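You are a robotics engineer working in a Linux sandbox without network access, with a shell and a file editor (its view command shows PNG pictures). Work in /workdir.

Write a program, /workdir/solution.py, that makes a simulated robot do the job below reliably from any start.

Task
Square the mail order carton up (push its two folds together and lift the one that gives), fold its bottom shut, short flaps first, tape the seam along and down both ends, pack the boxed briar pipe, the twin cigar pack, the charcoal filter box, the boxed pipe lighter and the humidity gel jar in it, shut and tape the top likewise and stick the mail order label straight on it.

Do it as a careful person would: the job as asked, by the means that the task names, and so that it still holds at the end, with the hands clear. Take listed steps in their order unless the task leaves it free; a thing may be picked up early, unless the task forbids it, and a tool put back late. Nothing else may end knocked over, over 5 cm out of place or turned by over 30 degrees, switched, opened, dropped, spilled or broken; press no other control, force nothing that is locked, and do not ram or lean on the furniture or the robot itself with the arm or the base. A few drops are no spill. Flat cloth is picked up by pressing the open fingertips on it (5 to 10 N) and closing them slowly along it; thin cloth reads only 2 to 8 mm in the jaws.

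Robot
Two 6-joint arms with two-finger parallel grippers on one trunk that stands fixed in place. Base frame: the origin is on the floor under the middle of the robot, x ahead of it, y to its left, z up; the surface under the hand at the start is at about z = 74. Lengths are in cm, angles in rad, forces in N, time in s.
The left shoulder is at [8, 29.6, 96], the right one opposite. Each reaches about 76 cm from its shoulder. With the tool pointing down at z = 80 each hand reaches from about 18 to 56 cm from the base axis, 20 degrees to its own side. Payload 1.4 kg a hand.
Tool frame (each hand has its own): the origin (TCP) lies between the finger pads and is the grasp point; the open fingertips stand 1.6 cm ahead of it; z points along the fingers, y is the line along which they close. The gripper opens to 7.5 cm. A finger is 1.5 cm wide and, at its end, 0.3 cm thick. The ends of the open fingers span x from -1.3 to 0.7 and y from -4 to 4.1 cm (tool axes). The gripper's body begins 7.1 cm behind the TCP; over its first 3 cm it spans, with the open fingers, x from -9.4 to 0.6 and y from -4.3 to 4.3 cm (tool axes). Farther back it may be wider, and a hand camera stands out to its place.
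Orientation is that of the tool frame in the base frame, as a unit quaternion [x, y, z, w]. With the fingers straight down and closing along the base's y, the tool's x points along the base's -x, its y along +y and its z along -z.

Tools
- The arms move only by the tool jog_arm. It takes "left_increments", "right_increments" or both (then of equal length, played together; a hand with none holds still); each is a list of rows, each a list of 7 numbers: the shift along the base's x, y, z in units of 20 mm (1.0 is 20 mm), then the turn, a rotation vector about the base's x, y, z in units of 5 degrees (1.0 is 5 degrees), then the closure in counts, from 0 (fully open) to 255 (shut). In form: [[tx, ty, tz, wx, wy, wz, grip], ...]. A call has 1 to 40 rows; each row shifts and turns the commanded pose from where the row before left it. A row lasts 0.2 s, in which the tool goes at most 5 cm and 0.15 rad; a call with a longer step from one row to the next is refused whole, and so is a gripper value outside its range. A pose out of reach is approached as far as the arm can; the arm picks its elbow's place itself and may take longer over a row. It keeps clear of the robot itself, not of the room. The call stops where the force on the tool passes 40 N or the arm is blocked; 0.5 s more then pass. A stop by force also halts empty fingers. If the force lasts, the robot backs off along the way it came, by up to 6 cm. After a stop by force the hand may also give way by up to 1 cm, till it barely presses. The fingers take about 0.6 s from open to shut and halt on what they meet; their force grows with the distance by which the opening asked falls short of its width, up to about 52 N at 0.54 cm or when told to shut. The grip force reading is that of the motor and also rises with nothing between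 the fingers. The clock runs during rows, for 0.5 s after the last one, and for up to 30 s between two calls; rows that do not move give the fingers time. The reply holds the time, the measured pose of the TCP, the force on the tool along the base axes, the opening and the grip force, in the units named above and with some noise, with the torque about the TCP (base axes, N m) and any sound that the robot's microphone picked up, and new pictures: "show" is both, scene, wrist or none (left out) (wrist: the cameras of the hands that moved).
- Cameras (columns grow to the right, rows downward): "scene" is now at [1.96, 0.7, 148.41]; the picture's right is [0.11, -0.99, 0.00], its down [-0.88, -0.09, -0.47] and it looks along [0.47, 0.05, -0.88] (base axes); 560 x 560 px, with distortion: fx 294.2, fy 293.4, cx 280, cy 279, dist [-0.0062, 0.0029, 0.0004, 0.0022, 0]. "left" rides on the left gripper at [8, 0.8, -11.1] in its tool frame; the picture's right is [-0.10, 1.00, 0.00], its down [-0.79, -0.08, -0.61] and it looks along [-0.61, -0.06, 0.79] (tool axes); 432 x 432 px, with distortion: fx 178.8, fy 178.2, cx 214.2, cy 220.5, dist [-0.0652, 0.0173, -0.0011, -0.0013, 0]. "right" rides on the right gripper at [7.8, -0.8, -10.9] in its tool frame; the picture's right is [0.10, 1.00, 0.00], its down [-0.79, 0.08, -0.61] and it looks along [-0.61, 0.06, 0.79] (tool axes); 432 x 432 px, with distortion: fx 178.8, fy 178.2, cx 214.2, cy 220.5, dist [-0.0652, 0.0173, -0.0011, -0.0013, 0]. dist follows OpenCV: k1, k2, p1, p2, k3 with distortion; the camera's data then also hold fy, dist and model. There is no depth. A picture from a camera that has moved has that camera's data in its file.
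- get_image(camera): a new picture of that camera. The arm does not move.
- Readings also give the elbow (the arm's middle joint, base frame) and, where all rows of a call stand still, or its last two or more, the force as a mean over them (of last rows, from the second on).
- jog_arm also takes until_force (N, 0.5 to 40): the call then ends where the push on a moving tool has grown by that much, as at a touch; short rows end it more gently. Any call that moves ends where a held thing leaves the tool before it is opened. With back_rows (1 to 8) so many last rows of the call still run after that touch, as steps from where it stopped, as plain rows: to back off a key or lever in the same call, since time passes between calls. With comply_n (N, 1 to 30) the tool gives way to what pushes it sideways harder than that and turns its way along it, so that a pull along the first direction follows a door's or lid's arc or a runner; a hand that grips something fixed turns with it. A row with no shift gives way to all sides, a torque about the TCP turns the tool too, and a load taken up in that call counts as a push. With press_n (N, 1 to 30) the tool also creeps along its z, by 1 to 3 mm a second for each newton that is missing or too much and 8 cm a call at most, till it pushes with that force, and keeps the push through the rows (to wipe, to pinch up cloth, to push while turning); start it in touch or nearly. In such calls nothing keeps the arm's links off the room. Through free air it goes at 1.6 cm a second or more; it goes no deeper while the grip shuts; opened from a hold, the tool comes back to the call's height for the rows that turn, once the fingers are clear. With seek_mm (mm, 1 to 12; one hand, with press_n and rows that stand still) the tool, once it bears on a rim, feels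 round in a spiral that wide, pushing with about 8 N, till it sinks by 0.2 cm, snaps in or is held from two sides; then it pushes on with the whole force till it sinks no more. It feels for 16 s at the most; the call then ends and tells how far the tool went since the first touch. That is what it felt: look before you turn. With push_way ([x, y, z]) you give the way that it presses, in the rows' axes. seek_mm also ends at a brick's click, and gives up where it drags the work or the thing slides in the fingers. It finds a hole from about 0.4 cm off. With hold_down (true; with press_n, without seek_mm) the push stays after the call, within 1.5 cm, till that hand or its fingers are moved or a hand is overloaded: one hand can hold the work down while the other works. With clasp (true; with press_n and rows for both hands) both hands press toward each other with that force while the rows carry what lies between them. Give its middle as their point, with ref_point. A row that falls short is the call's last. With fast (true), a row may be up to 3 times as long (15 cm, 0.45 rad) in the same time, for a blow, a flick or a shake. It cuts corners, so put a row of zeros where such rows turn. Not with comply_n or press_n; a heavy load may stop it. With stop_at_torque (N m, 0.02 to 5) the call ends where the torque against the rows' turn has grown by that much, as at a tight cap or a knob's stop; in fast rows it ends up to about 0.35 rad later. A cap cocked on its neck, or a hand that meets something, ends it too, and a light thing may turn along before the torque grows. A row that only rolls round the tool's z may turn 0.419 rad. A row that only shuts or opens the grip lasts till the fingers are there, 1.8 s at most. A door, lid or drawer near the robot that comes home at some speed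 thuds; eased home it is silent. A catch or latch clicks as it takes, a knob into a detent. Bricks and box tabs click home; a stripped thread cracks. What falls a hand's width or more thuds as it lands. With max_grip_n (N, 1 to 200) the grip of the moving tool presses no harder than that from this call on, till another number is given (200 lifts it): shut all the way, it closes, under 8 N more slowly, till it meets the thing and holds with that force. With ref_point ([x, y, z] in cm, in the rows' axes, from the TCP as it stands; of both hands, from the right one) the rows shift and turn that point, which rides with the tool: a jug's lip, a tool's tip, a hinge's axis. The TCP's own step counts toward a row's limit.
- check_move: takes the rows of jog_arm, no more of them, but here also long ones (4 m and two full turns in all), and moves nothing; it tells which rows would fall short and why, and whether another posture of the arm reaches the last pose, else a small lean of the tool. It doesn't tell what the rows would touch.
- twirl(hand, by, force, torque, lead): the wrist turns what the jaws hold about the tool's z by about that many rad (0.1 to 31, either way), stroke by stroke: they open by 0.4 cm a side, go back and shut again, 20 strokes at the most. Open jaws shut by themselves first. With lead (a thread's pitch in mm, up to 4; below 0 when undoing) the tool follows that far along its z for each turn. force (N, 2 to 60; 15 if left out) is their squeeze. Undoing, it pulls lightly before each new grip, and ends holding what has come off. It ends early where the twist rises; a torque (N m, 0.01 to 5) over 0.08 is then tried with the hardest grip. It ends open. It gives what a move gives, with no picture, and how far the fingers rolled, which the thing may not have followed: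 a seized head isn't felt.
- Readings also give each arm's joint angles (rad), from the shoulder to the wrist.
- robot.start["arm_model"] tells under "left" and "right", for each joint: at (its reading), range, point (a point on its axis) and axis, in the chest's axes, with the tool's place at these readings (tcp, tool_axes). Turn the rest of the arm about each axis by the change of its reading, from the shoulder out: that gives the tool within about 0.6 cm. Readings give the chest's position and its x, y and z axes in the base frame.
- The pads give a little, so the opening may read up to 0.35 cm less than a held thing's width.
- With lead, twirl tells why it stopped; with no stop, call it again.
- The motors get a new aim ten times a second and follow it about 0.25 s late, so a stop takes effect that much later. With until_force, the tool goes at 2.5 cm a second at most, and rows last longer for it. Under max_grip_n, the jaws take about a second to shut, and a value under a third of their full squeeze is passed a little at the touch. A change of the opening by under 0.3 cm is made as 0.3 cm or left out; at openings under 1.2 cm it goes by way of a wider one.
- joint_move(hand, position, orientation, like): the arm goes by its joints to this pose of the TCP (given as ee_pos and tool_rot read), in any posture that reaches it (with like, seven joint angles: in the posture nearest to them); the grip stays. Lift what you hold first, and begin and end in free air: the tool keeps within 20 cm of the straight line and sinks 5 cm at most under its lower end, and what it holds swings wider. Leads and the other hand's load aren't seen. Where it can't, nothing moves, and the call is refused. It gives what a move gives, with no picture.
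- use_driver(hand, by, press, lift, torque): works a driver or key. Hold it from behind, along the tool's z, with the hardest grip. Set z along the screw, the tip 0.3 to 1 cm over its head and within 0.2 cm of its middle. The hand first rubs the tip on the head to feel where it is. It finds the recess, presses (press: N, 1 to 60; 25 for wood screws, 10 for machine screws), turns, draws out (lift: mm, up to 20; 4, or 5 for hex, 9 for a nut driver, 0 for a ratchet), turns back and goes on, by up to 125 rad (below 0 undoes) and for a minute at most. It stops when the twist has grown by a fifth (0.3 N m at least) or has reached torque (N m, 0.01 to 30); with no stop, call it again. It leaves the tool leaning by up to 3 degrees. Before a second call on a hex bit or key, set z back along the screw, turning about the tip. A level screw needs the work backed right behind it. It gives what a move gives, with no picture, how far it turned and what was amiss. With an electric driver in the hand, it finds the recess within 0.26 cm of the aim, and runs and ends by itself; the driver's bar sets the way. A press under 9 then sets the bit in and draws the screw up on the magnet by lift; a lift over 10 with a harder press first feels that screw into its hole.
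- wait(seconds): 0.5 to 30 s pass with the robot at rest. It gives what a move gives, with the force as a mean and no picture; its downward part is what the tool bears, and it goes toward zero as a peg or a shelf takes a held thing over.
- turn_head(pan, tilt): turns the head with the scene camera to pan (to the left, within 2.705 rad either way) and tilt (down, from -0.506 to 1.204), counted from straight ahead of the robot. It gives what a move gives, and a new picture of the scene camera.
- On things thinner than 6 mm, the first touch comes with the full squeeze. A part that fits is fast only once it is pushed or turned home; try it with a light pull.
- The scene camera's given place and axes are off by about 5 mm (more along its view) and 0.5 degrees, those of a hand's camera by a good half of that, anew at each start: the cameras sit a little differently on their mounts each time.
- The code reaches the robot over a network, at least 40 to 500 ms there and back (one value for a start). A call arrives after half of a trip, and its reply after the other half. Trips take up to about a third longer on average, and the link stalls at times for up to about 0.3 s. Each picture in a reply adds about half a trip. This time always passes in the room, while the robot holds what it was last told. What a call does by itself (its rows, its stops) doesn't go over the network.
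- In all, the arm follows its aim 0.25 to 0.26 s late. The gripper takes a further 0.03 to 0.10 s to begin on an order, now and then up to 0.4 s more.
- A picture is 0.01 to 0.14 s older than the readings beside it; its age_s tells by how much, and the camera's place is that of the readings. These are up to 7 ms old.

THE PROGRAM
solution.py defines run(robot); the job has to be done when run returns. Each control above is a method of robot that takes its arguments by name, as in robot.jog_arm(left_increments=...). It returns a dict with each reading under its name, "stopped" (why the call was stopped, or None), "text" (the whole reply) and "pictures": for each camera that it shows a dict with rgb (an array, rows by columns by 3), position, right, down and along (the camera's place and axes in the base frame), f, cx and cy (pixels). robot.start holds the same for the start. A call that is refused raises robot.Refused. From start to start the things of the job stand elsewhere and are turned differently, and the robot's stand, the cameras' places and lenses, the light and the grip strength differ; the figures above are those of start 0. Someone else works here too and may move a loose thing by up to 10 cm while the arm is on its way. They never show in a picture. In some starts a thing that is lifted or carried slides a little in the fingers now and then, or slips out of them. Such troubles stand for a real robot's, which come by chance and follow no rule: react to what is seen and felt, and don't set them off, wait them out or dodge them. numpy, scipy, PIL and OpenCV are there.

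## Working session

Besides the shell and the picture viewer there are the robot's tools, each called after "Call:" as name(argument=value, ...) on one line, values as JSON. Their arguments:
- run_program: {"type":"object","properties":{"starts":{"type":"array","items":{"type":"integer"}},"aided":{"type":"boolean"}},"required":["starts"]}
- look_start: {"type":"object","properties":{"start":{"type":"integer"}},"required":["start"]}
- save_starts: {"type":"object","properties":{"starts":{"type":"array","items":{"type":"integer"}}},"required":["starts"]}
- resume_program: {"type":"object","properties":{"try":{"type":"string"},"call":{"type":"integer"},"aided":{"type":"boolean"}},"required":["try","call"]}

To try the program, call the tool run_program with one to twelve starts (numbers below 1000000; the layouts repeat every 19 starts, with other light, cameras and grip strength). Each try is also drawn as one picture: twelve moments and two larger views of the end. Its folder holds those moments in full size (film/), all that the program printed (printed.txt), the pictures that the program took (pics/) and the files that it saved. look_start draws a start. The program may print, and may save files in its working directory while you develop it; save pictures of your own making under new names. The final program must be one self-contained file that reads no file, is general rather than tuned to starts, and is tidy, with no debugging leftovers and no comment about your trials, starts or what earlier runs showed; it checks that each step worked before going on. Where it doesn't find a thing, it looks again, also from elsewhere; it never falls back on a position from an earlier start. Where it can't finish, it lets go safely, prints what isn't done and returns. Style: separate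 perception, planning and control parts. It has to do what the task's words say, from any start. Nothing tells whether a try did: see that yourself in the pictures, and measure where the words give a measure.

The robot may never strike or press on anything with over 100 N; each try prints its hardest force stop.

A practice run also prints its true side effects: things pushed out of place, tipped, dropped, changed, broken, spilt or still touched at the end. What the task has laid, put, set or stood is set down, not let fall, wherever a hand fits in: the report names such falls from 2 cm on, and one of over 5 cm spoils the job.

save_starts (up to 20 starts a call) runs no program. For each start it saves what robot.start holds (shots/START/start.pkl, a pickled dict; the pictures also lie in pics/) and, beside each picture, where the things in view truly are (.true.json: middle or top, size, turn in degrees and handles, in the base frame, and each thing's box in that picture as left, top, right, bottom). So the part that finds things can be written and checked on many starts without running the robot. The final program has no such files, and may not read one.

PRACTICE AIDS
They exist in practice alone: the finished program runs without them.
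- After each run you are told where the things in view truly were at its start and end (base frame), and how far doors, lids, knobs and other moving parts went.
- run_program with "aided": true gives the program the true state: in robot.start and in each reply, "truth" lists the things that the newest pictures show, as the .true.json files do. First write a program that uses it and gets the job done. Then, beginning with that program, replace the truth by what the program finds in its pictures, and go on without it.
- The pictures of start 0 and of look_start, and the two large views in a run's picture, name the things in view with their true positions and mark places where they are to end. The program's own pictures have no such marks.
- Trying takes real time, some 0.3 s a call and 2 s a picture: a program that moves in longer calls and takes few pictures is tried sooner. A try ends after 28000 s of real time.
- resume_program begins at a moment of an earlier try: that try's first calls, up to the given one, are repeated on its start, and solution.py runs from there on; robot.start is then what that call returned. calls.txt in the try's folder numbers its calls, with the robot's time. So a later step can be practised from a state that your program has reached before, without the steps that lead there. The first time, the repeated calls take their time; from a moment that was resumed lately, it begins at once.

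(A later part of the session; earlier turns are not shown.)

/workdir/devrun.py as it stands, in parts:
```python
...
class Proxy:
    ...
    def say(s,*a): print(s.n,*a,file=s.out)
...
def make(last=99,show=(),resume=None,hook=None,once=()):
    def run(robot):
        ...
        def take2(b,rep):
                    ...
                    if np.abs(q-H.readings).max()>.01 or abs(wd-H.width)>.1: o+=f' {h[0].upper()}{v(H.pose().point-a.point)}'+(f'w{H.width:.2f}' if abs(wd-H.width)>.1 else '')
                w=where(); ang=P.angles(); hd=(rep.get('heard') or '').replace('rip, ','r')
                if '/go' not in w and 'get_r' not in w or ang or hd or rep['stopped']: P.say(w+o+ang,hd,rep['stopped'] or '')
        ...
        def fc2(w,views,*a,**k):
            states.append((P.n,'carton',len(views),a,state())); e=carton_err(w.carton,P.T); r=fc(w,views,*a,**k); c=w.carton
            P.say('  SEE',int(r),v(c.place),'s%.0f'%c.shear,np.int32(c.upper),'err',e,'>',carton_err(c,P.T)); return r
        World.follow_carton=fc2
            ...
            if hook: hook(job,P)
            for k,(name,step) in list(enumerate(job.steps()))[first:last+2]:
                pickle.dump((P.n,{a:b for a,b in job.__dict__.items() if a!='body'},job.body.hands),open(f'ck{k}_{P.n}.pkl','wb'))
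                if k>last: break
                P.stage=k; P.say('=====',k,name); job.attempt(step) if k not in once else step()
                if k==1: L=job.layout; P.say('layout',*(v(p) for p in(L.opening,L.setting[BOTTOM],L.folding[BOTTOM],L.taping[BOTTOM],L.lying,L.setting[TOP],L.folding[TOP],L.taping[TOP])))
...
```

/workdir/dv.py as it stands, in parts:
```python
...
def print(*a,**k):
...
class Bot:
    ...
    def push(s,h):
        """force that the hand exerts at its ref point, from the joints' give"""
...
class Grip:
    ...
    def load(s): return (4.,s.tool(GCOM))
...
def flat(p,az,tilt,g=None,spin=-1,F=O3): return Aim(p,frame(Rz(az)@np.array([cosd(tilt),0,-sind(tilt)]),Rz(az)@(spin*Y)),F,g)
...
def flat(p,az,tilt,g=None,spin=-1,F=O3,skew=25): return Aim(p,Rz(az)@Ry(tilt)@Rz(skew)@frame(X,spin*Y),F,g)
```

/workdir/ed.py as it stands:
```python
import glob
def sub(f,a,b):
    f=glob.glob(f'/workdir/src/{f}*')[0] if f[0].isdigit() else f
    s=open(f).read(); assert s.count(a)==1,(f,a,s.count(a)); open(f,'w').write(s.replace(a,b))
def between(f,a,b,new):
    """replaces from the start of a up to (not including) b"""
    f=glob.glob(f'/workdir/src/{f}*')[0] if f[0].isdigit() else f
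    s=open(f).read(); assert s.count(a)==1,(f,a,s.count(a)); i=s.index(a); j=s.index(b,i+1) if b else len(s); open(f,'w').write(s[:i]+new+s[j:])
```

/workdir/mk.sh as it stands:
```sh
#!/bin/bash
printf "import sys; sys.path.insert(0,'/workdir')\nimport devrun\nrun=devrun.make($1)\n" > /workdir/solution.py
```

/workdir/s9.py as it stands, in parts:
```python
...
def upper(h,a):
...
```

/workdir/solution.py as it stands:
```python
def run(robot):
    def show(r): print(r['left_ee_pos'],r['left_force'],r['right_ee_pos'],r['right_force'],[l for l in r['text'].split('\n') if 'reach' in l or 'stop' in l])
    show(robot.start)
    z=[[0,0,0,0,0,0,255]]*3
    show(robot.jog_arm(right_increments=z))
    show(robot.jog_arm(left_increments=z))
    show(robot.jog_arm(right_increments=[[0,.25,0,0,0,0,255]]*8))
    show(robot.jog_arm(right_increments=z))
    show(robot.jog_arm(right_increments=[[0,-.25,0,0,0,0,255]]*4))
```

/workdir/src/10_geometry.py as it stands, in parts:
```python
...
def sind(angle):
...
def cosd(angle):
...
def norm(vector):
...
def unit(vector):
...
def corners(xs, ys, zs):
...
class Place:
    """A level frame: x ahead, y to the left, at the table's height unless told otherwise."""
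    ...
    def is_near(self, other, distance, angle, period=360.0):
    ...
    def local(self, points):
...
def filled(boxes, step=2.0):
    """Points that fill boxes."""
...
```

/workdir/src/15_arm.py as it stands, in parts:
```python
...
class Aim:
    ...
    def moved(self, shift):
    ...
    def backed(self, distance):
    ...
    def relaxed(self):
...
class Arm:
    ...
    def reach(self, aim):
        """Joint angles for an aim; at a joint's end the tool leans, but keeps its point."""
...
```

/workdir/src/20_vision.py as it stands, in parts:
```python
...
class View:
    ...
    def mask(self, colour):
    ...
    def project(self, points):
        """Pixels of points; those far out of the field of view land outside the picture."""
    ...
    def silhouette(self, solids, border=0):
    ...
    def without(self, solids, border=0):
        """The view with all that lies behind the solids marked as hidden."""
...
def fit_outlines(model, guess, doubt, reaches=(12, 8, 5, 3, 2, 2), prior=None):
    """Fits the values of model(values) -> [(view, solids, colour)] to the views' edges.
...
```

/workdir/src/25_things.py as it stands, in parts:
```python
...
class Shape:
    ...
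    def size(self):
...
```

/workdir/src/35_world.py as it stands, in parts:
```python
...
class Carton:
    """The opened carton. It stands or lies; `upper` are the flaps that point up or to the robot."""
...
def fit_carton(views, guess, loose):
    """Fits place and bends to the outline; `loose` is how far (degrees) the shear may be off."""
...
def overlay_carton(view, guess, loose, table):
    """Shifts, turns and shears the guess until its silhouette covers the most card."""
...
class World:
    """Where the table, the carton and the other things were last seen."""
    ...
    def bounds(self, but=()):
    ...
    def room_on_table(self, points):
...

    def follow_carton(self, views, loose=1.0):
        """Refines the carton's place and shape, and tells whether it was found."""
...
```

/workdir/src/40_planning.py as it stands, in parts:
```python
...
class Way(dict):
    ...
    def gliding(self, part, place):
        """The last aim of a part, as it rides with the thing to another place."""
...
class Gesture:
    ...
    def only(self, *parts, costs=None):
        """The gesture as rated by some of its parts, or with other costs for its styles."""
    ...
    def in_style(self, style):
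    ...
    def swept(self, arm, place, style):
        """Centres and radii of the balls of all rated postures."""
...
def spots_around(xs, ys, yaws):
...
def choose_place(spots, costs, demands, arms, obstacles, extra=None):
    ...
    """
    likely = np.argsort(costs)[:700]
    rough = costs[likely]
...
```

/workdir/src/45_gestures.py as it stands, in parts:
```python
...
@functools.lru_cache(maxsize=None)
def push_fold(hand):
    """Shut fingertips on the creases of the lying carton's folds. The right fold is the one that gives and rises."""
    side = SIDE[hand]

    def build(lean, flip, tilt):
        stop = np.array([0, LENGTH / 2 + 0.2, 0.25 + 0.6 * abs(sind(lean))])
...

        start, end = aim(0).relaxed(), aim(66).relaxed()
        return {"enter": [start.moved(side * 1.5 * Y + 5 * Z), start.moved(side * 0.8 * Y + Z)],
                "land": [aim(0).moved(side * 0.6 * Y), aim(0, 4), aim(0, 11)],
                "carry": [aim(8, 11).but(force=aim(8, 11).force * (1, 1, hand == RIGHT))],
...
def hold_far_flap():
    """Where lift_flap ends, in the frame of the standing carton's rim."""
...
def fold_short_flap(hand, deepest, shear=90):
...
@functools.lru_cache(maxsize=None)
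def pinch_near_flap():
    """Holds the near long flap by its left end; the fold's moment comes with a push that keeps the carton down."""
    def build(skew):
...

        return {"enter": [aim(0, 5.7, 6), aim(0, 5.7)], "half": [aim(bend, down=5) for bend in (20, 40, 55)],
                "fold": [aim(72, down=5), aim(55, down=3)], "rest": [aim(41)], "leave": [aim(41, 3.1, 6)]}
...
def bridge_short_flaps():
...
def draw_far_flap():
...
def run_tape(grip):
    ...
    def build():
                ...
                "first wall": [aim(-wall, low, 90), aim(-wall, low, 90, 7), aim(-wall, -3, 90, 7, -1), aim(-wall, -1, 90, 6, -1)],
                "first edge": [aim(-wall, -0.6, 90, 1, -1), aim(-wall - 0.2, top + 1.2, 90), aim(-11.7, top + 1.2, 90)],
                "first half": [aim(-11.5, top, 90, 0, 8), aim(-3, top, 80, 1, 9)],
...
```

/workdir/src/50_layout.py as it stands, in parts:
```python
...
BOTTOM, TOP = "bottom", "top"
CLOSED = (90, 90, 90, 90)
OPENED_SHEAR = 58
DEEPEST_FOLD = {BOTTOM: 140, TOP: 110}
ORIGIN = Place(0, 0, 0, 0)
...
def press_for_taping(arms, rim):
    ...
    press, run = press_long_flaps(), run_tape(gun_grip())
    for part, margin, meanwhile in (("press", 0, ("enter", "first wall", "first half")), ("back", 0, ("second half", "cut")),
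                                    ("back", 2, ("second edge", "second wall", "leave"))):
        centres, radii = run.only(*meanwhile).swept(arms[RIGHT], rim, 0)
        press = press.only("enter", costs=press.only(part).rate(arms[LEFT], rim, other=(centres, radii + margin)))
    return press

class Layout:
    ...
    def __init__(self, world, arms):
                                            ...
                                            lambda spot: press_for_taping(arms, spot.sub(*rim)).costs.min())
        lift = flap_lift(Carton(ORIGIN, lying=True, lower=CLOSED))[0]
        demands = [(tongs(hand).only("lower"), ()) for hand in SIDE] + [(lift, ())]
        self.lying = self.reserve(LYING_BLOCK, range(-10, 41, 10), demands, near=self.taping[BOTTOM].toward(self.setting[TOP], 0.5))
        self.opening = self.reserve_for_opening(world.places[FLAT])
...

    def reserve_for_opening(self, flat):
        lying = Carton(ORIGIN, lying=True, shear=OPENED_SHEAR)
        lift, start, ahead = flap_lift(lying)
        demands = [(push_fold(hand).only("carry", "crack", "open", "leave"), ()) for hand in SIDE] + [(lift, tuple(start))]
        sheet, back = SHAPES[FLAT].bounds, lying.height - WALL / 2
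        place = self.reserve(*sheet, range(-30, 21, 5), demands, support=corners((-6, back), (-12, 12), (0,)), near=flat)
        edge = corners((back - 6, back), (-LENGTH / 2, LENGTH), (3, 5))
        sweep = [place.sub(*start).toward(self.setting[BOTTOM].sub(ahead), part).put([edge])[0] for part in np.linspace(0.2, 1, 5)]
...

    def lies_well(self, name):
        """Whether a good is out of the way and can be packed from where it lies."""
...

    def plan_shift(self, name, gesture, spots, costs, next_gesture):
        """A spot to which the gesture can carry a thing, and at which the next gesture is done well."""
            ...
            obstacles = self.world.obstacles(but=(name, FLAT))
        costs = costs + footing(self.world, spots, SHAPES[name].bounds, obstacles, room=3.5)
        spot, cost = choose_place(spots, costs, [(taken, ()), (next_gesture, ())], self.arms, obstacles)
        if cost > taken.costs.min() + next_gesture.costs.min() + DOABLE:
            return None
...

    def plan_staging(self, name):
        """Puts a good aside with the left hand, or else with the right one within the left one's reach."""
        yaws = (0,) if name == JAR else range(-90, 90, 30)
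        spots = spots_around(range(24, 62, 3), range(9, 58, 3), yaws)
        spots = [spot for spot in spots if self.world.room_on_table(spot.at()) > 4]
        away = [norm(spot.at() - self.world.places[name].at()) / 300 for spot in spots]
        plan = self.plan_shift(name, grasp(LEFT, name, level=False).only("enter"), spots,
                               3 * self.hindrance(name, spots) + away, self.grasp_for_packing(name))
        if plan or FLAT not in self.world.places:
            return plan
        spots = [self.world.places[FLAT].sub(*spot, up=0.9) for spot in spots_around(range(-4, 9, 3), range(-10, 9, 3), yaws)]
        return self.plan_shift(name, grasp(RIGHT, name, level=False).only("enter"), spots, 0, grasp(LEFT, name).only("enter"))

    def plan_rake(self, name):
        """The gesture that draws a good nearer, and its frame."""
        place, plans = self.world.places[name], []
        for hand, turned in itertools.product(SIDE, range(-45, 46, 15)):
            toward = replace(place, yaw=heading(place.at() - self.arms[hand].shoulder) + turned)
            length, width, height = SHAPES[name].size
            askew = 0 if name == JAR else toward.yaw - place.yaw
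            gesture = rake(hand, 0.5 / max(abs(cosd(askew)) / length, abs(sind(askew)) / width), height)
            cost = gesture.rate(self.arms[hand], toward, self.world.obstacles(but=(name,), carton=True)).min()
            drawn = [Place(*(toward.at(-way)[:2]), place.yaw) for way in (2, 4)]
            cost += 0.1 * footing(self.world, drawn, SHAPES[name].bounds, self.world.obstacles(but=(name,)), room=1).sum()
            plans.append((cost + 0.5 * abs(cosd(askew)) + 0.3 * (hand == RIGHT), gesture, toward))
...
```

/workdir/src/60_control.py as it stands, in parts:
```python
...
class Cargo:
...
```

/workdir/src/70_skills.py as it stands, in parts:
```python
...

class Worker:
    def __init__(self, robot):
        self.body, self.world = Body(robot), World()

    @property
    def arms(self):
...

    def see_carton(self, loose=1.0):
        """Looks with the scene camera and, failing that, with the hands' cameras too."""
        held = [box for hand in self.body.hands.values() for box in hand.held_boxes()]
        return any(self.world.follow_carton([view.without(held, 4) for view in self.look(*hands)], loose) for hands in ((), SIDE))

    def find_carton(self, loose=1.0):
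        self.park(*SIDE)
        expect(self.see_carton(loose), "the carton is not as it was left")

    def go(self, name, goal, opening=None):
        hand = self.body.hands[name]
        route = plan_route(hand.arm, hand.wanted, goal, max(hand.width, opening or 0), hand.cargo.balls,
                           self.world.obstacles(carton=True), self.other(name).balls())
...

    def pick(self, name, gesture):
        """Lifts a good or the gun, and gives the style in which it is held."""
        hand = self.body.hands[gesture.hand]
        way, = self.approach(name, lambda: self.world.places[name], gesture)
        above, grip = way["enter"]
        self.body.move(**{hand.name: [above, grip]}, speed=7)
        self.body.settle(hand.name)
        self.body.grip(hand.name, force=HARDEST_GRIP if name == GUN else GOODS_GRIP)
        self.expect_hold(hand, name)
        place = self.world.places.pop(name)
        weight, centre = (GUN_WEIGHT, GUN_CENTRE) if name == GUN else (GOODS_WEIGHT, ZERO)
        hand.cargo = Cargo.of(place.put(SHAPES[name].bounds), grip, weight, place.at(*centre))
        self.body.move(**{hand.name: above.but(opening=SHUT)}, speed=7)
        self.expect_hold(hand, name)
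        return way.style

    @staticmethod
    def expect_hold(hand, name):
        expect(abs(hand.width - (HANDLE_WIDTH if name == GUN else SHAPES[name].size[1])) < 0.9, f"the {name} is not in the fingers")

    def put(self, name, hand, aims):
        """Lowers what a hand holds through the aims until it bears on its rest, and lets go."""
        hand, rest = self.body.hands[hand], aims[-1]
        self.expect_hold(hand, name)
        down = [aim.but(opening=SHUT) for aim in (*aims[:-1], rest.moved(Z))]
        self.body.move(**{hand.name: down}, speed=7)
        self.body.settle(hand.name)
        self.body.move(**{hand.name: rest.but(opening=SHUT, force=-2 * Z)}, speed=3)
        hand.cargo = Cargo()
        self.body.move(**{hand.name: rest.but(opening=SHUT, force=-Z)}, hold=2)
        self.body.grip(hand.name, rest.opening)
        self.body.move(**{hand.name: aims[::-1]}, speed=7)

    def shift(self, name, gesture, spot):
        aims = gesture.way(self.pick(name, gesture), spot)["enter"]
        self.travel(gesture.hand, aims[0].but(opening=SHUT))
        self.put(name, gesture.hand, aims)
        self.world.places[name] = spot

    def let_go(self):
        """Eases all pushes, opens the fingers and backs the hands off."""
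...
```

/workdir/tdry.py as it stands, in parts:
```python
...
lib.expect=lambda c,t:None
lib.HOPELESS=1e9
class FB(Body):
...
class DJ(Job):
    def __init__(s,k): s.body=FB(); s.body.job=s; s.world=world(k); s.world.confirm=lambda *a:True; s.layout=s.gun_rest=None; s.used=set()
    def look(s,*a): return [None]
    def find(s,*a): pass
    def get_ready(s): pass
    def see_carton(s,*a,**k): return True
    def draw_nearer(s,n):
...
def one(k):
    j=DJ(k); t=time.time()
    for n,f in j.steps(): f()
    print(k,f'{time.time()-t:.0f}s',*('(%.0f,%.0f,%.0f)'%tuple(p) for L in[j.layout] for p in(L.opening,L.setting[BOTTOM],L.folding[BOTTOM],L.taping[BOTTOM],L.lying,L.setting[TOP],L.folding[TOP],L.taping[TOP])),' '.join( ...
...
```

```bash
cd /workdir && export OMP_NUM_THREADS=1 && cat > e.py <<'E'
from ed import *
# ---- planning
sub('40',"likely = np.argsort(costs)[:700]","likely = np.flatnonzero(costs < costs.min() + 3)")
between('50','        lift = flap_lift(Carton(ORIGIN, lying=True, lower=CLOSED))[0]','        self.lying =','''        lift = self.lift_to_setting(Carton(ORIGIN, lying=True, lower=CLOSED), TOP)
        demands = [(tongs(hand).only("lower"), ()) for hand in SIDE] + [(lift, ())]
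''')
sub('50','''    def reserve_for_opening(self, flat):
        lying = Carton(ORIGIN, lying=True, shear=OPENED_SHEAR)
        lift, start, ahead = flap_lift(lying)
''','''    def lift_to_setting(self, carton, end):
        """The lift of the lying carton, at the cost of setting it down in its place."""
        rim, obstacles = standing(self.setting[end], end).rim, self.world.obstacles(but=(FLAT, *GOODS))
        return flap_lift(carton)[0].only(costs=hold_far_flap().only("rest").rate(self.arms[RIGHT], rim, obstacles))

    def reserve_for_opening(self, flat):
        lying = Carton(ORIGIN, lying=True, shear=OPENED_SHEAR)
        lift, (_, start, ahead) = self.lift_to_setting(lying, BOTTOM), flap_lift(lying)
''')
sub('50',"OPENED_SHEAR = 58","OPENED_SHEAR = 48")
sub('50','''        demands = [(tongs(hand).only("lower"), ()) for hand in SIDE] + [(lift, ())]
''','''        demands = [(tongs(hand).only("lower", costs=tongs(hand).only("enter").rate(arms[hand], self.taping[BOTTOM])), ())
                   for hand in SIDE] + [(lift, ())]
''')
between('50','    def lies_well(self','    def plan_shift','''    def is_aside(self, name):
        return self.hindrance(name, [self.world.places[name]])[0] < 0.4

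    def is_handy(self, name):
        """Whether a good can be packed from where it lies."""
        gesture, obstacles = self.grasp_for_packing(name), self.world.obstacles(but=(FLAT, name)) + self.setting[TOP].put([BLOCK])
        return gesture.rate(self.arms[LEFT], self.world.places[name], obstacles).min() < gesture.costs.min() + 0.7

''')
between('50','    def plan_staging(self','    def plan_rake','''    def plan_staging(self, name):
        """Puts a good aside, if the carton is still flat, and best where it is handy for packing."""
        place, take, early = self.world.places[name], grasp(LEFT, name, level=False).only("enter"), FLAT in self.world.places
        spots = spots_around(np.arange(20, 64, 2.5), np.arange(9, 62, 2.5), (0,) if name == JAR else range(-90, 90, 30))
        spots = [spot for spot in spots if self.world.room_on_table(spot.at()) > 3]
        costs = 3 * early * self.hindrance(name, spots) + [norm(spot.at() - place.at()) / 300 for spot in spots]
        plan = self.plan_shift(name, take, spots, costs, self.grasp_for_packing(name), slack=0.9)
        if plan or early and self.is_aside(name):
            return plan
        return self.plan_shift(name, take, spots, costs, take if early else self.grasp_for_packing(name))

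    def plan_handover(self, name):
        """The right hand lays a good on the flat carton, within the left one's reach."""
        if FLAT not in self.world.places:
            return None
        spots = spots_around(range(-4, 9, 3), range(-10, 9, 3), (0,) if name == JAR else range(-90, 90, 30))
        spots = [self.world.places[FLAT].sub(*spot, up=0.9) for spot in spots]
        return self.plan_shift(name, grasp(RIGHT, name, level=False).only("enter"), spots, 0, grasp(LEFT, name).only("enter"))

    def is_in_reach(self, name):
        obstacles = self.world.obstacles(but=(name,), carton=True)
        return grasp(LEFT, name, level=False).only("enter").rate(self.arms[LEFT], self.world.places[name], obstacles).min() < DOABLE

''')
sub('50',"spots, costs, next_gesture):","spots, costs, next_gesture, slack=DOABLE):")
sub('50',"next_gesture.costs.min() + DOABLE:","next_gesture.costs.min() + slack:")
sub('50',"obstacles, room=3.5)","obstacles, room=3.2)")
# ---- gestures
sub('45','''def push_fold(hand):''','''def push_fold(hand, first=0):''')
sub('45','''The right fold is the one that gives and rises."""''','''The right fold is the one that gives and rises.

    `first` is the angle that the walls have to begin with.
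    """''')
sub('45',"start, end = aim(0).relaxed(), aim(66).relaxed()","start, end = aim(first).relaxed(), aim(66).relaxed()")
sub('45','''[aim(0).moved(side * 0.6 * Y), aim(0, 4), aim(0, 11)]''','''[aim(first).moved(side * 0.6 * Y), aim(first, 4), aim(first, 11)]''')
sub('45',"def pinch_near_flap():","def pinch_near_flap(first=0):")
sub('45','''"enter": [aim(0, 5.7, 6), aim(0, 5.7)], "half": [aim(bend, down=5) for bend in (20, 40, 55)],''','''"enter": [aim(first, 5.7, 6), aim(first, 5.7)], "half": [aim(max(first, bend), down=5) for bend in (20, 40, 55)],''')
# ---- world
between('35','    def follow_carton(self',None,'''    def follow_carton(self, views, loose=1.0, guesses=()):
        """Refines the carton's place and shape, also from other guesses, and tells whether it was found."""
        def unobstructed(view):
            clutter = view.silhouette(self.bounds(), 1) * (1 - view.silhouette(self.carton.solids, 2))
            other = copy.copy(view)
            other.hidden = np.maximum(view.hidden, clutter * cv2.dilate(view.mask("card"), np.ones((3, 3))))
            return other

        views, guesses = [unobstructed(view) for view in views], (self.carton, *guesses)
        fits = [fit_carton(views, guess, loose) for guess in guesses]
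        if len(fits) > 1 or fits[0][0] < 0.75:
            fits += [fit_carton(views, overlay_carton(views[0], guess, loose, self.table), loose) for guess in guesses]
        support, carton = max(fits, key=lambda fit: fit[0])
        if support > 0.45:
            self.carton = carton
        return support > 0.45


def share_of(colour, view, points):
    """The share of the points in sight that show a colour."""
    pixels = view.project(points)
    seen = 1 - view.sample(view.hidden, pixels, 1.0)
    return (view.sample(view.mask(colour), pixels) * seen).sum() / max(seen.sum(), 1)


def fit_label(view, guess):
    """The place of the label on the carton, or None."""
    fit = fit_outlines(lambda values: [(view, Place(*values, guess.z).put([LABEL]), "white")], [*guess], (2, 2, 15), (6, 4, 3, 2, 2))
    place = Place(*fit.values, guess.z)
    return place if share_of("white", view, filled(place.put([LABEL]), 1.0)) > 0.4 else None


''')
# ---- skills
sub('70','''        self.body, self.world = Body(robot), World()
''','''        self.body, self.world = Body(robot), World()
        self.carried, self.pinched, self.guesses = {}, {}, []
''')
between('70','    def see_carton(self','    def go(self','''    def see_carton(self, loose=1.0):
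        """Looks with the scene camera and, failing that, with the hands' cameras too."""
        held = [box for hand in self.body.hands.values() for box in hand.held_boxes()]
        guesses, self.guesses = self.guesses, []
        return any(self.world.follow_carton([view.without(held, 4) for view in self.look(*hands)], loose, guesses)
                   for hands in ((), SIDE))

    def find_carton(self, loose=1.0):
        self.park(*SIDE)
        expect(self.see_carton(loose), "the carton is not as it was left")

''')
between('70','    def pick(self',None,'''    def pick(self, name, gesture):
        """Lifts a good or the gun, and gives the style in which it is held."""
        hand = self.body.hands[gesture.hand]
        way, = self.approach(name, lambda: self.world.places[name], gesture)
        above, grip = way["enter"]
        self.body.move(**{hand.name: [above, grip]}, speed=7)
        self.body.settle(hand.name)
        self.body.grip(hand.name, force=HARDEST_GRIP if name == GUN else GOODS_GRIP)
        place = self.world.places.pop(name)
        expect(holds(hand, name), f"the {name} is not in the fingers")
        weight, centre = (GUN_WEIGHT, GUN_CENTRE) if name == GUN else (GOODS_WEIGHT, ZERO)
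        hand.cargo = Cargo.of(place.put(SHAPES[name].bounds), grip, weight, place.at(*centre))
        self.carried[hand.name] = name, way
        self.body.move(**{hand.name: above.but(opening=SHUT)}, speed=7)
        expect(holds(hand, name), f"the {name} has left the fingers")
        return way.style

    def put(self, hand, aims):
        """Lowers what a hand carries through the aims until it bears on its rest, and lets go."""
        (name, _), hand, rest = self.carried[hand], self.body.hands[hand], aims[-1]
        expect(holds(hand, name), f"the {name} has left the fingers")
        down = [aim.but(opening=SHUT) for aim in (*aims[:-1], rest.moved(Z))]
        self.body.move(**{hand.name: down}, speed=7)
        self.body.settle(hand.name)
        self.body.move(**{hand.name: rest.but(opening=SHUT, force=-2 * Z)}, speed=3)
        hand.cargo = Cargo()
        del self.carried[hand.name]
        self.body.move(**{hand.name: rest.but(opening=SHUT, force=-Z)}, hold=2)
        self.body.grip(hand.name, rest.opening)
        self.body.move(**{hand.name: aims[::-1]}, speed=7)

    def set_down(self, hand, spot=None):
        """Sets what a hand carries on a spot, or back where it was."""
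        name, way = self.carried[hand]
        way = way.at(spot or way.place)
        self.travel(hand, way["enter"][0].but(opening=SHUT))
        self.put(hand, way["enter"])
        self.world.places[name] = way.place

    def shift(self, name, gesture, spot):
        self.pick(name, gesture)
        self.set_down(gesture.hand, spot)

    def rim(self):
        return self.world.carton.rim

    def pinch(self, gesture):
        """Takes hold of a flap of the standing carton, unless the hand has it already. Gives the gesture's way."""
        if gesture.hand not in self.pinched:
            way, = self.approach(CARTON, self.rim, gesture)
            self.body.move(**{gesture.hand: way["enter"]}, speed=6)
            expect(0.1 < self.body.grip(gesture.hand) < 1, "the flap is not in the fingers")
            self.pinched[gesture.hand] = way
        return self.pinched[gesture.hand]

    def release(self, hand):
        if hand in self.pinched:
            leave = self.pinched.pop(hand)["leave"]
            self.body.grip(hand, leave[0].opening)
            self.body.move(**{hand: leave}, speed=7)

    def let_go(self):
        """Eases all pushes, backs the hands off, puts back what they carry and parks them."""
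        hands = self.body.hands
        self.carried = {name: load for name, load in self.carried.items() if holds(hands[name], load[0])}
        self.pinched = {}
        empty = [name for name in hands if name not in self.carried and not self.is_parked(name)]
        for name in empty:
            hands[name].cargo = Cargo()
        self.body.move(**{name: hand.pose() for name, hand in hands.items()}, hold=3)
        for name in empty:
            if hands[name].width > 0.1:
                self.body.grip(name, min(hands[name].width + 2.5, WIDE))
            self.body.move(**{name: hands[name].aim.backed(5)}, speed=5)
        self.park(*empty)
        for name in list(self.carried):
            self.set_down(name)
        self.park(*SIDE)

''')
sub('70','''

class Worker:''','''

def holds(hand, name):
    return abs(hand.width - (HANDLE_WIDTH if name == GUN else SHAPES[name].size[1])) < 0.9


class Worker:''')
E
python3 e.py; cat > src/80_job.py <<'E'

# ======================================================================================
# The job
# ======================================================================================

class Job(Worker):
    def __init__(self, robot):
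        super().__init__(robot)
        self.layout = self.gun_rest = self.label_style = None
        self.used = set()

    def steps(self):
        """The job's parts, each with the steps that it takes."""
        step = functools.partial
        folds = self.fold_left_flap, self.fold_right_flap, self.fold_near_flap, self.fold_far_flap
        return {"look round": [self.get_ready], "make room": [self.lay_out, *[self.make_room] * 2],
                "square the carton up": [self.square_up],
                "fold the bottom shut": [step(fold, BOTTOM) for fold in (self.stand_up, *folds)],
                "tape the bottom": [step(self.tape, BOTTOM)],
                "turn the carton over": [self.lay_down, step(self.stand_up, TOP)],
                **{f"pack the {name}": [step(self.pack, name)] for name in SLOTS},
                "fold the top shut": [step(fold, TOP) for fold in folds], "tape the top": [step(self.tape, TOP)],
                "stick the label on": [self.stick_label], "put the tape gun back": [self.return_gun]}

    def attempt(self, step):
        """Tries a step up to four times; after trouble it lets go and looks what is where."""
        for tries_left in (3, 2, 1, 0):
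            try:
                return step()
            except Trouble as trouble:
                print(f"Trouble: {trouble}.")
                self.let_go()
                if not tries_left:
                    raise
                if self.world.carton:
                    self.find_carton(loose=1 if self.world.carton.shear > 80 else 10)
                self.find(*(name for name in SHAPES if name not in {LEAFLET, *self.world.places, *self.used}))

    def note(self, **changes):
        self.world.carton = self.world.carton.but(**changes)

    def lay_out(self):
        self.layout, self.gun_rest = Layout(self.world, self.arms), self.world.places[GUN]

    def make_room(self):
        for name in sorted(GOODS, key=lambda name: norm(self.world.places[name].at() - self.arms[LEFT].shoulder)):
            if not (self.layout.is_aside(name) and self.layout.is_handy(name)):
                self.stage(name)

    def stage(self, name):
        """Brings a good into the left hand's reach, and then to a better spot."""
        for _ in range(4):
            if self.layout.is_in_reach(name):
                break
            plan = self.layout.plan_handover(name)
            if plan:
                self.shift(name, *plan)
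                self.park(*SIDE)
                break
            self.draw_nearer(name)
        plan = self.layout.plan_staging(name)
        if plan:
            self.shift(name, *plan)
            self.park(*SIDE)
            self.find(name)

    def draw_nearer(self, name):
        gesture, toward = self.layout.plan_rake(name)
        way, = self.approach(name, lambda: replace(self.world.places[name], yaw=toward.yaw), gesture)
        self.body.move(**{gesture.hand: way["enter"]}, speed=6)
        self.body.settle(gesture.hand)
        self.body.move(**{gesture.hand: way["draw"] + way["leave"]}, speed=5)
        self.park(*SIDE)
        self.find(name)

    def finger_span(self):
        return norm(self.body.left.pose().point - self.body.right.pose().point)

    def square_up(self):
        if self.world.carton and self.world.carton.shear < 8:
            self.world.places[FLAT], self.world.carton = self.world.carton.place, None
        if self.world.carton:
            left, right = self.approach(CARTON, lambda: self.world.carton.place, *(
                push_fold(hand, round(self.world.carton.shear)).only("enter", "land", "open") for hand in SIDE))
            self.body.move(left["enter"] + left["land"], right["enter"] + right["land"], speed=5)
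        else:
            left, right = self.crack_folds()
            self.world.carton = Carton(self.world.places.pop(FLAT), lying=True, shear=20)
            self.used.add(FLAT)
        self.guesses = [self.world.carton.but(shear=OPENED_SHEAR)]
        self.body.move(left["crack"][-1:] + left["open"], right["crack"][-1:] + right["open"], speed=7, hold=10)
        self.body.move(left["leave"], right["leave"], speed=6)
        self.note(shear=OPENED_SHEAR)
        self.guesses = [self.world.carton.but(shear=20)]
        self.find_carton(loose=15)
        expect(self.world.carton.shear > 38, "the carton has not opened")

    def crack_folds(self):
        """Takes the flat carton by its folds to its place, and pushes them together until they give."""
        place = self.layout.opening
        left, right = self.approach(FLAT, lambda: self.world.places[FLAT], *(
            push_fold(hand).only("enter", "land", costs=self.rate(push_fold(hand).only("carry", "open"), place, FLAT)) for hand in SIDE))
        self.body.move(left["enter"], right["enter"], speed=5)
        self.body.settle(*SIDE)
        self.body.move(left["land"], right["land"], speed=5)
        expect(self.finger_span() > LENGTH + WIDTH - 1.5, "the fingers have slid over the folds")
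        self.body.move(left.gliding("carry", place), right.gliding("carry", place), speed=5)
        left, right, self.world.places[FLAT] = left.at(place), right.at(place), place
        for push_left, push_right in zip(left["push"], right["push"]):
            self.body.move(left["carry"] + [push_left], right["carry"] + [push_right], hold=3)
            self.body.move(left["crack"], right["crack"], speed=6, hold=2)
            if self.finger_span() < LENGTH + WIDTH - 1.7:
                return left, right
        self.body.move(left["land"][::-1], right["land"][::-1], speed=5)
        raise Trouble("the folds did not give")

    def stand_up(self, end):
        """Swings the lying carton up by a flap."""
        carton, target, hand = self.world.carton, self.layout.setting[end], self.body.right
        if not carton.lying:
            return
        start, = self.approach(CARTON, lambda: flap_lift(self.world.carton)[1], self.layout.lift_to_setting(carton, end))
        self.body.move(right=start["enter"], speed=6)
        self.body.move(right=start["hook"], speed=4, hold=3)
        self.body.move(right=start["raise"], speed=6, hold=3)
        expect(0.1 < hand.width < 1, "the flap is not in the fingers")
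        parts = np.linspace(0, 1, len(start["swing"]))
        ways = [start.at(start.place.toward(target.sub(flap_lift(carton)[2]), part)) for part in parts]
        middle = target.sub(WIDTH / 2 * (1 - sind(carton.shear)), WIDTH / 2 * cosd(carton.shear))
        hand.cargo = Cargo.of([], ways[-1]["set"][-1], CARTON_WEIGHT, middle.at(up=carton.height - WALL / 2))
        self.guesses = [carton.but(place=middle, lying=lying) for lying in (False, True)]
        self.body.move(right=[way["swing"][k] for k, way in enumerate(ways)], speed=8)
        hand.cargo = Cargo()
        self.body.move(right=ways[-1]["set"], speed=5)
        for _ in range(3):
            leaning = target.local(target.at() + hand.miss)[0]
            if abs(leaning) > 0.35:
                self.body.move(right=hand.aim.moved(target.at(2.5 * leaning) - target.at()), speed=5)
                middle = middle.sub(2.5 * leaning)
        self.note(place=middle, lying=False)
        self.guesses, self.pinched[RIGHT] = [], hold_far_flap().way(start.style, self.rim())
        self.release(RIGHT)
        self.find_carton(loose=8 if end == BOTTOM else 1)

    def glide(self, hand, place):
        """Draws the carton to another place by the flap that a hand holds."""
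        way = self.pinched[hand]
        rim = replace(place, z=way.place.z)
        aims = way.gliding("rest", rim)
        self.body.move(**{hand: [aim.but(force=2.5 * Z) for aim in aims] + aims[-1:]}, speed=6)
        self.note(place=place)
        self.pinched[hand] = way.at(rim)

    def push_against_hold(self, hand, aims, **options):
        """Moves a hand, while the other one, which holds the carton, takes up its push."""
        holder = self.other(hand)
        self.body.move(**{hand: aims, holder.name: [holder.aim.but(force=holder.aim.force * Z - aim.force * (0.8, 0.8, 0))
                                                    for aim in aims]}, **options)

    def push_flap(self, gesture):
        """Goes on as the flap gives, and pushes harder where it rubs."""
        hand, holder = self.body.hands[gesture.hand], self.other(gesture.hand)
        way, = self.approach(CARTON, self.rim, gesture)
        self.body.move(**{hand.name: way["enter"]}, speed=7)
        for aim in way["fold"]:
            for more in (0, 3, 6):
                self.push_against_hold(hand.name, [aim.but(force=aim.force + more * unit(aim.force))], speed=5)
                lag = (holder.miss * (1, 1, 0) - hand.miss) @ unit(aim.force)
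                if lag < 1.2:
                    break
            if lag > 3:
                break
        self.push_against_hold(hand.name, way["leave"] if lag < 3 else way["leave"][-1:])
        expect(lag < 2, "a flap did not fold")

    def fold_left_flap(self, end):
        """The first flap also holds the walls square."""
        place = self.layout.folding[end]
        costs = hold_far_flap().only("rest").rate(self.arms[RIGHT], standing(place, end).rim, self.world.obstacles())
        self.pinch(hold_far_flap().only("enter", costs=costs))
        self.guesses = [self.world.carton]
        self.push_flap(fold_short_flap(LEFT, DEEPEST_FOLD[end], min(self.world.carton.shear, 90)))
        self.note(shear=88, upper=(0, 0, 0, SPRING_BACK * DEEPEST_FOLD[end]))
        self.glide(RIGHT, place)
        expect(self.see_carton(), "the carton is not square")

    def hold_near_flap(self):
        return self.pinch(pinch_near_flap(max(round(self.world.carton.upper[0]), 0)))

    def fold_right_flap(self, end):
        self.hold_near_flap()
        self.release(RIGHT)
        self.push_flap(fold_short_flap(RIGHT, DEEPEST_FOLD[end]))
        self.note(upper=(0, SPRING_BACK * DEEPEST_FOLD[end]) * 2)

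    def fold_near_flap(self, end):
        """The right hand holds the short flaps down until the near flap lies over them."""
        pinch = self.hold_near_flap()
        bridge, = self.approach(CARTON, self.rim, bridge_short_flaps())
        self.body.move(right=bridge["enter"] + bridge["press"], speed=5)
        self.body.move(pinch["half"], speed=5)
        folded = norm(self.body.left.miss) < 2.5
        self.body.move(right=bridge["leave"], speed=8)
        expect(folded, f"the near {end} flap did not fold")
        self.body.move(pinch["fold"], speed=5)
        self.note(upper=(50, 86, 0, 86))

    def fold_far_flap(self, end):
        """Then takes the carton to where it is taped."""
        pinch = self.hold_near_flap()
        self.body.move(pinch["fold"][-1], speed=5)
        self.push_flap(draw_far_flap())
        self.note(upper=AJAR)
        self.park(RIGHT)
        self.body.move(pinch["rest"], speed=5)
        self.glide(LEFT, self.layout.taping[end])
        self.release(LEFT)
        self.find_carton()
        expect(min(self.world.carton.upper) > 25, "the long flaps are not folded")

    def fetch_gun(self):
        self.find(GUN)
        if self.rate(take_gun(True), self.world.places[GUN], GUN).min() > 0.6:
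            plan = self.layout.plan_gun_turn()
            if plan:
                self.shift(GUN, *plan)
        self.pick(GUN, take_gun(True))

    def hold_shut(self):
        press, = self.approach(CARTON, self.rim, press_for_taping(self.arms, self.rim()))
        self.body.move(press["enter"], speed=6)
        for aim in press["press"]:
            self.body.move(aim, speed=3)
            if self.body.left.miss[2] > 1.2:
                self.body.move([aim.moved(press.place.at(left=slide) - press.place.at()) for slide in (2.5, -2.5, 0)], speed=4)
        expect(abs(self.body.left.miss[2]) < 1.5, "the long flaps are not held shut")
        self.note(upper=CLOSED)
        return press

    def roll_tape(self, way, *parts):
        """Runs the gun on, and tells whether tape was heard to come off the roll."""
        self.body.heard = ""
        for part in parts:
            self.body.move(right=way[part], speed=4)
        return "rip" in self.body.heard

    def tape(self, end):
        self.fetch_gun()
        press = self.hold_shut()
        way, = self.approach(CARTON, self.rim, run_tape(gun_grip()).only("enter"))
        laid = [self.roll_tape(way, "enter", "first wall"), self.roll_tape(way, "first edge", "first half")]
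        self.body.move(press["back"])
        self.see_carton()
        way = way.at(self.rim())
        laid += [self.roll_tape(way, "second half"), self.roll_tape(way, "second edge", "second wall", "cut", "leave")]
        cut = "snap" in self.body.heard
        self.body.move(press["leave"])
        self.park(LEFT)
        self.set_down(RIGHT)
        self.guesses = [self.world.carton.but(upper=AJAR)]
        self.find_carton()
        expect(all(laid) and cut and min(self.world.carton.upper) > 75, f"the {end} is not taped from end to end")

    def lay_down(self):
        """Lets the carton swing onto its side."""
        if self.world.carton.lying:
            return
        place = self.layout.lying
        left, right = self.approach(CARTON, lambda: self.world.carton.place, *(
            tongs(hand).only("enter", costs=tongs(hand).only("lower").rate(self.arms[hand], place)) for hand in SIDE))
        self.body.move(left["enter"] + left["lift"], right["enter"] + right["lift"], speed=6)
        left, right = left.at(place), right.at(place)
        self.guesses, self.world.carton = [self.world.carton], Carton(place, lying=True, lower=CLOSED)
        self.body.move(left["lower"], right["lower"], speed=6)
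        self.body.move(left["leave"], right["leave"], speed=6)
        self.find_carton()
        expect(self.world.carton.lying, "the carton does not lie on its side")

    def pack(self, name):
        if not self.layout.is_handy(name):
            self.stage(name)
        gesture, turns = packing_grasp(name, self.arms[LEFT], self.world.carton)
        style = self.pick(name, gesture)
        way, = self.approach(CARTON, lambda: self.world.carton.place.sub(*SLOTS[name]).sub(yaw=turns[style]),
                             gesture.in_style(style).only("carry"))
        self.put(LEFT, way["set"])
        self.used.add(name)
        self.sight(LEFT)
        self.find_carton()

    def label_spot(self):
        return self.rim().sub(*LABEL_SPOT)

    def stick_label(self):
        self.find(FEEDER)
        gesture = carry_label().only("enter", "peel", costs=self.rate(carry_label().only("lay", "rub"), self.label_spot()))
        way, = self.approach(FEEDER, lambda: self.world.places[FEEDER].sub(up=FEEDER_HEIGHT), gesture)
        self.body.move(right=way["enter"], speed=5)
        self.body.settle(RIGHT)
        self.body.grip(RIGHT)
        self.body.move(right=way["peel"], speed=4)
        self.sight(RIGHT)
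        way, = self.approach(CARTON, self.label_spot, gesture.in_style(way.style).only("lay"))
        self.body.move(right=way["lay"], speed=4)
        self.body.settle(RIGHT)
        for aim in way["pin"]:
            self.body.move(right=aim, speed=3, hold=1)
            self.sight(RIGHT)
        self.body.move(right=way["rub"] + way["leave"], speed=5)
        self.sight(RIGHT)
        self.find_carton()
        label = fit_label(*self.look(), self.label_spot())
        expect(label and label.is_near(self.label_spot(), 4, 10), "the label is not straight on the carton")

    def return_gun(self):
        self.find(GUN)
        if not self.world.places[GUN].is_near(self.gun_rest, 3, 20):
            self.shift(GUN, take_gun(False).only(costs=self.rate(take_gun(False), self.gun_rest, GUN)), self.gun_rest)
        self.park(*SIDE)


def run(robot):
    job = Job(robot)
    parts = job.steps()
    for done, steps in enumerate(parts.values()):
        try:
            for step in steps:
                job.attempt(step)
        except (Trouble, robot.Refused) as trouble:
            print(f"Stopped: {trouble}. Not done: {'; '.join(list(parts)[done:])}.")
            return
    print("The carton is packed, taped and labelled.")
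E
cat > e.py <<'E'
from ed import *
sub('devrun.py',"list(enumerate(job.steps()))","list(enumerate(job.steps().items()))")
sub('devrun.py',"P.say('=====',k,name); job.attempt(step) if k not in once else step()","P.say('=====',k,name); [job.attempt(f) if k not in once else f() for f in step]")
sub('devrun.py',"hd=(rep.get('heard') or '').replace('rip, ','r')","hd=(rep.get('heard') or '').replace('rip, ','r')+''.join(re.findall(r'out of reach.*?\\((.*?)\\)',rep['text']))")
sub('devrun.py',"'s%.0f'%c.shear,","'s%.0f'%c.shear+'L'*c.lying,")
sub('tdry.py',"s.layout=s.gun_rest=None; s.used=set()","s.layout=s.gun_rest=s.label_style=None; s.used=set(); s.carried,s.pinched,s.guesses={},{},[]")
sub('tdry.py',"for n,f in j.steps(): f()","for F in j.steps().values(): [f() for f in F]")
sub('tdry.py',"    def find(s,*a): pass","    def find(s,*a): pass\n    def sight(s,*a): pass\n    def finger_span(s): return 0")
sub('tdry.py',"lib.HOPELESS=1e9","lib.HOPELESS=1e9; lib.fit_label=lambda *a:None")
E
python3 e.py; time python3 tdry.py 'range(19)' 2>&1 | sort -n | cut -c1-520
```

```text
                                        ^^^^^^^^^^^
                                  ~^^
                       ~~~~~^^^^^^^^^^^^^^^^^^^^^^^^^
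                    ~~~~^^^^^^^^^^^^^^^
           ~~~~~~~~~~~~~~~~~~~~~~~~~~~~~~~~~~~~~~~~~~~~~~~~~~~~~~~^^
    for F in j.steps().values(): [f() for f in F]
    raise self._value
    result = (True, func(*args, **kwds))
    return list(map(*args))
    return self._map_async(func, iterable, mapstar, chunksize).get()
    self.note(shear=88, upper=(0, 0, 0, SPRING_BACK * DEEPEST_FOLD[end]))
    with Pool(2) as P: P.map(one,eval(sys.argv[1]),1)
  File "/workdir/src/80_job.py", line 183, in fold_left_flap
  File "/workdir/tdry.py", line 46, in one
  File "/workdir/tdry.py", line 49, in <module>
"""
"""
NameError: name 'SPRING_BACK' is not defined
NameError: name 'SPRING_BACK' is not defined
The above exception was the direct cause of the following exception:
Traceback (most recent call last):
Traceback (most recent call last):
multiprocessing.pool.RemoteTraceback: 
real	4m40.659s
user	8m49.854s
sys	0m7.590s
```

```bash
cd /workdir && export OMP_NUM_THREADS=1 && cat > e.py <<'E'
from ed import *
sub('50',"CLOSED = (90, 90, 90, 90)","CLOSED, AJAR = (90, 90, 90, 90), (40, 86, 44, 86)")
sub('50',"DEEPEST_FOLD = {BOTTOM: 140, TOP: 110}","DEEPEST_FOLD, SPRING_BACK = {BOTTOM: 140, TOP: 110}, 0.53")
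E
python3 e.py; time python3 tdry.py '[10,17,5,1]' 2>&1 | sort -n | cut -c1-520; ./mk.sh "last=14,show=(13,),once=(12,13)"
```

```text
1 43s (50,-4,-5) (34,-16,-5) (36,-16,10) (42,-8,50) (40,-4,30) (34,0,15) (40,-16,10) (46,-4,45) gL fL cL pL fL crack_fol107:obs0.2 hold_shut230l=4.0 fL hold_shut230l=4.4 roll_tape244:arms-0.7 roll_tape244:arms-0.3 roll_tape244:arms-0.6 stick_lab297r=4.0
5 43s (46,-8,10) (42,-6,5) (42,-16,5) (46,-6,55) (50,-4,20) (40,10,5) (44,-12,15) (50,-6,60) gL fL cL pL tR hold_shut230l=4.2 lay_down269r=1.4 hold_shut230l=4.0 stick_lab297r=1.3 tR
10 43s (46,6,-10) (42,-10,0) (42,-20,0) (48,-6,55) (50,0,-10) (46,4,0) (44,-20,10) (50,-4,60) fL cL lR lL pR cL crack_fol101l=2.4 push_flap163l=1.5 tR hold_shut230l=4.3 lay_down269r=5.1 pack283l=2.1 pL pack283l=2.1 hold_shut230l=4.0 stick_lab297r=1.2 tR
17 53s (48,-4,-30) (34,-12,5) (34,-12,15) (42,-4,50) (38,-6,30) (36,2,0) (34,-24,0) (50,-4,55) lL gL fL pR crack_fol107:obs-4.1 hold_shut230l=4.0 cL stage63l=2.0 pL hold_shut230l=4.2 stick_lab297r=32.2
real	1m36.154s
user	2m55.010s
sys	0m5.365s
```

```bash
cd /workdir && export OMP_NUM_THREADS=1 && cat > e.py <<'E'
from ed import *
between('50','    for part, margin, meanwhile in (','    return press','''    for part, margin, meanwhile in (("press", 0, ("enter", "first wall", "first half")),
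                                    ("back", 1.5, ("second half", "second edge", "second wall", "cut", "leave"))):
        centres, radii = run.only(*meanwhile).swept(arms[RIGHT], rim, 0)
        press = press.only("enter", costs=press.only(part).rate(arms[LEFT], rim, other=(centres, radii + margin * (radii > 0))))
''')
sub('50','''        place = self.reserve(*sheet, range(-30, 21, 5), demands, support=corners((-6, back), (-12, 12), (0,)), near=flat)
''','''        obstacles = self.world.obstacles(but=(FLAT, *GOODS))

        def on_the_way(spot):
            return max(push_fold(hand).only("carry").rate(self.arms[hand], flat.toward(spot, part), obstacles).min()
                       for hand in SIDE for part in (0.25, 0.5, 0.75))

        place = self.reserve(*sheet, range(-30, 21, 5), demands, on_the_way, corners((-6, back), (-12, 12), (0,)), near=flat)
''')
E
python3 e.py; time python3 tdry.py '[17,1]' 2>&1 | sort -n | cut -c1-520
```

```text
1 43s (50,-4,-5) (34,-16,-5) (36,-16,10) (42,-8,50) (40,-4,30) (34,0,15) (40,-16,10) (46,-6,45) gL fL cL pL fL crack_fol107:obs0.2 hold_shut230l=1.2 fL hold_shut230l=1.4 roll_tape244:arms0.2 stick_lab297r=1.5
17 64s (42,12,5) (34,-12,5) (34,-12,15) (42,-4,55) (38,-6,30) (36,2,0) (34,-24,0) (50,-4,55) lL pR crack_fol107:obs-4.1 square_up92:obs-1.6 square_up95:obs-1.6 hold_shut230l=1.2 cL stage63l=2.5 pL gL stage63l=1.6 draw_near69l=2.6 rake fL lL hold_shut230l=1.3 stick_lab297r=32.2
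real	1m4.571s
user	1m42.694s
sys	0m4.056s
```

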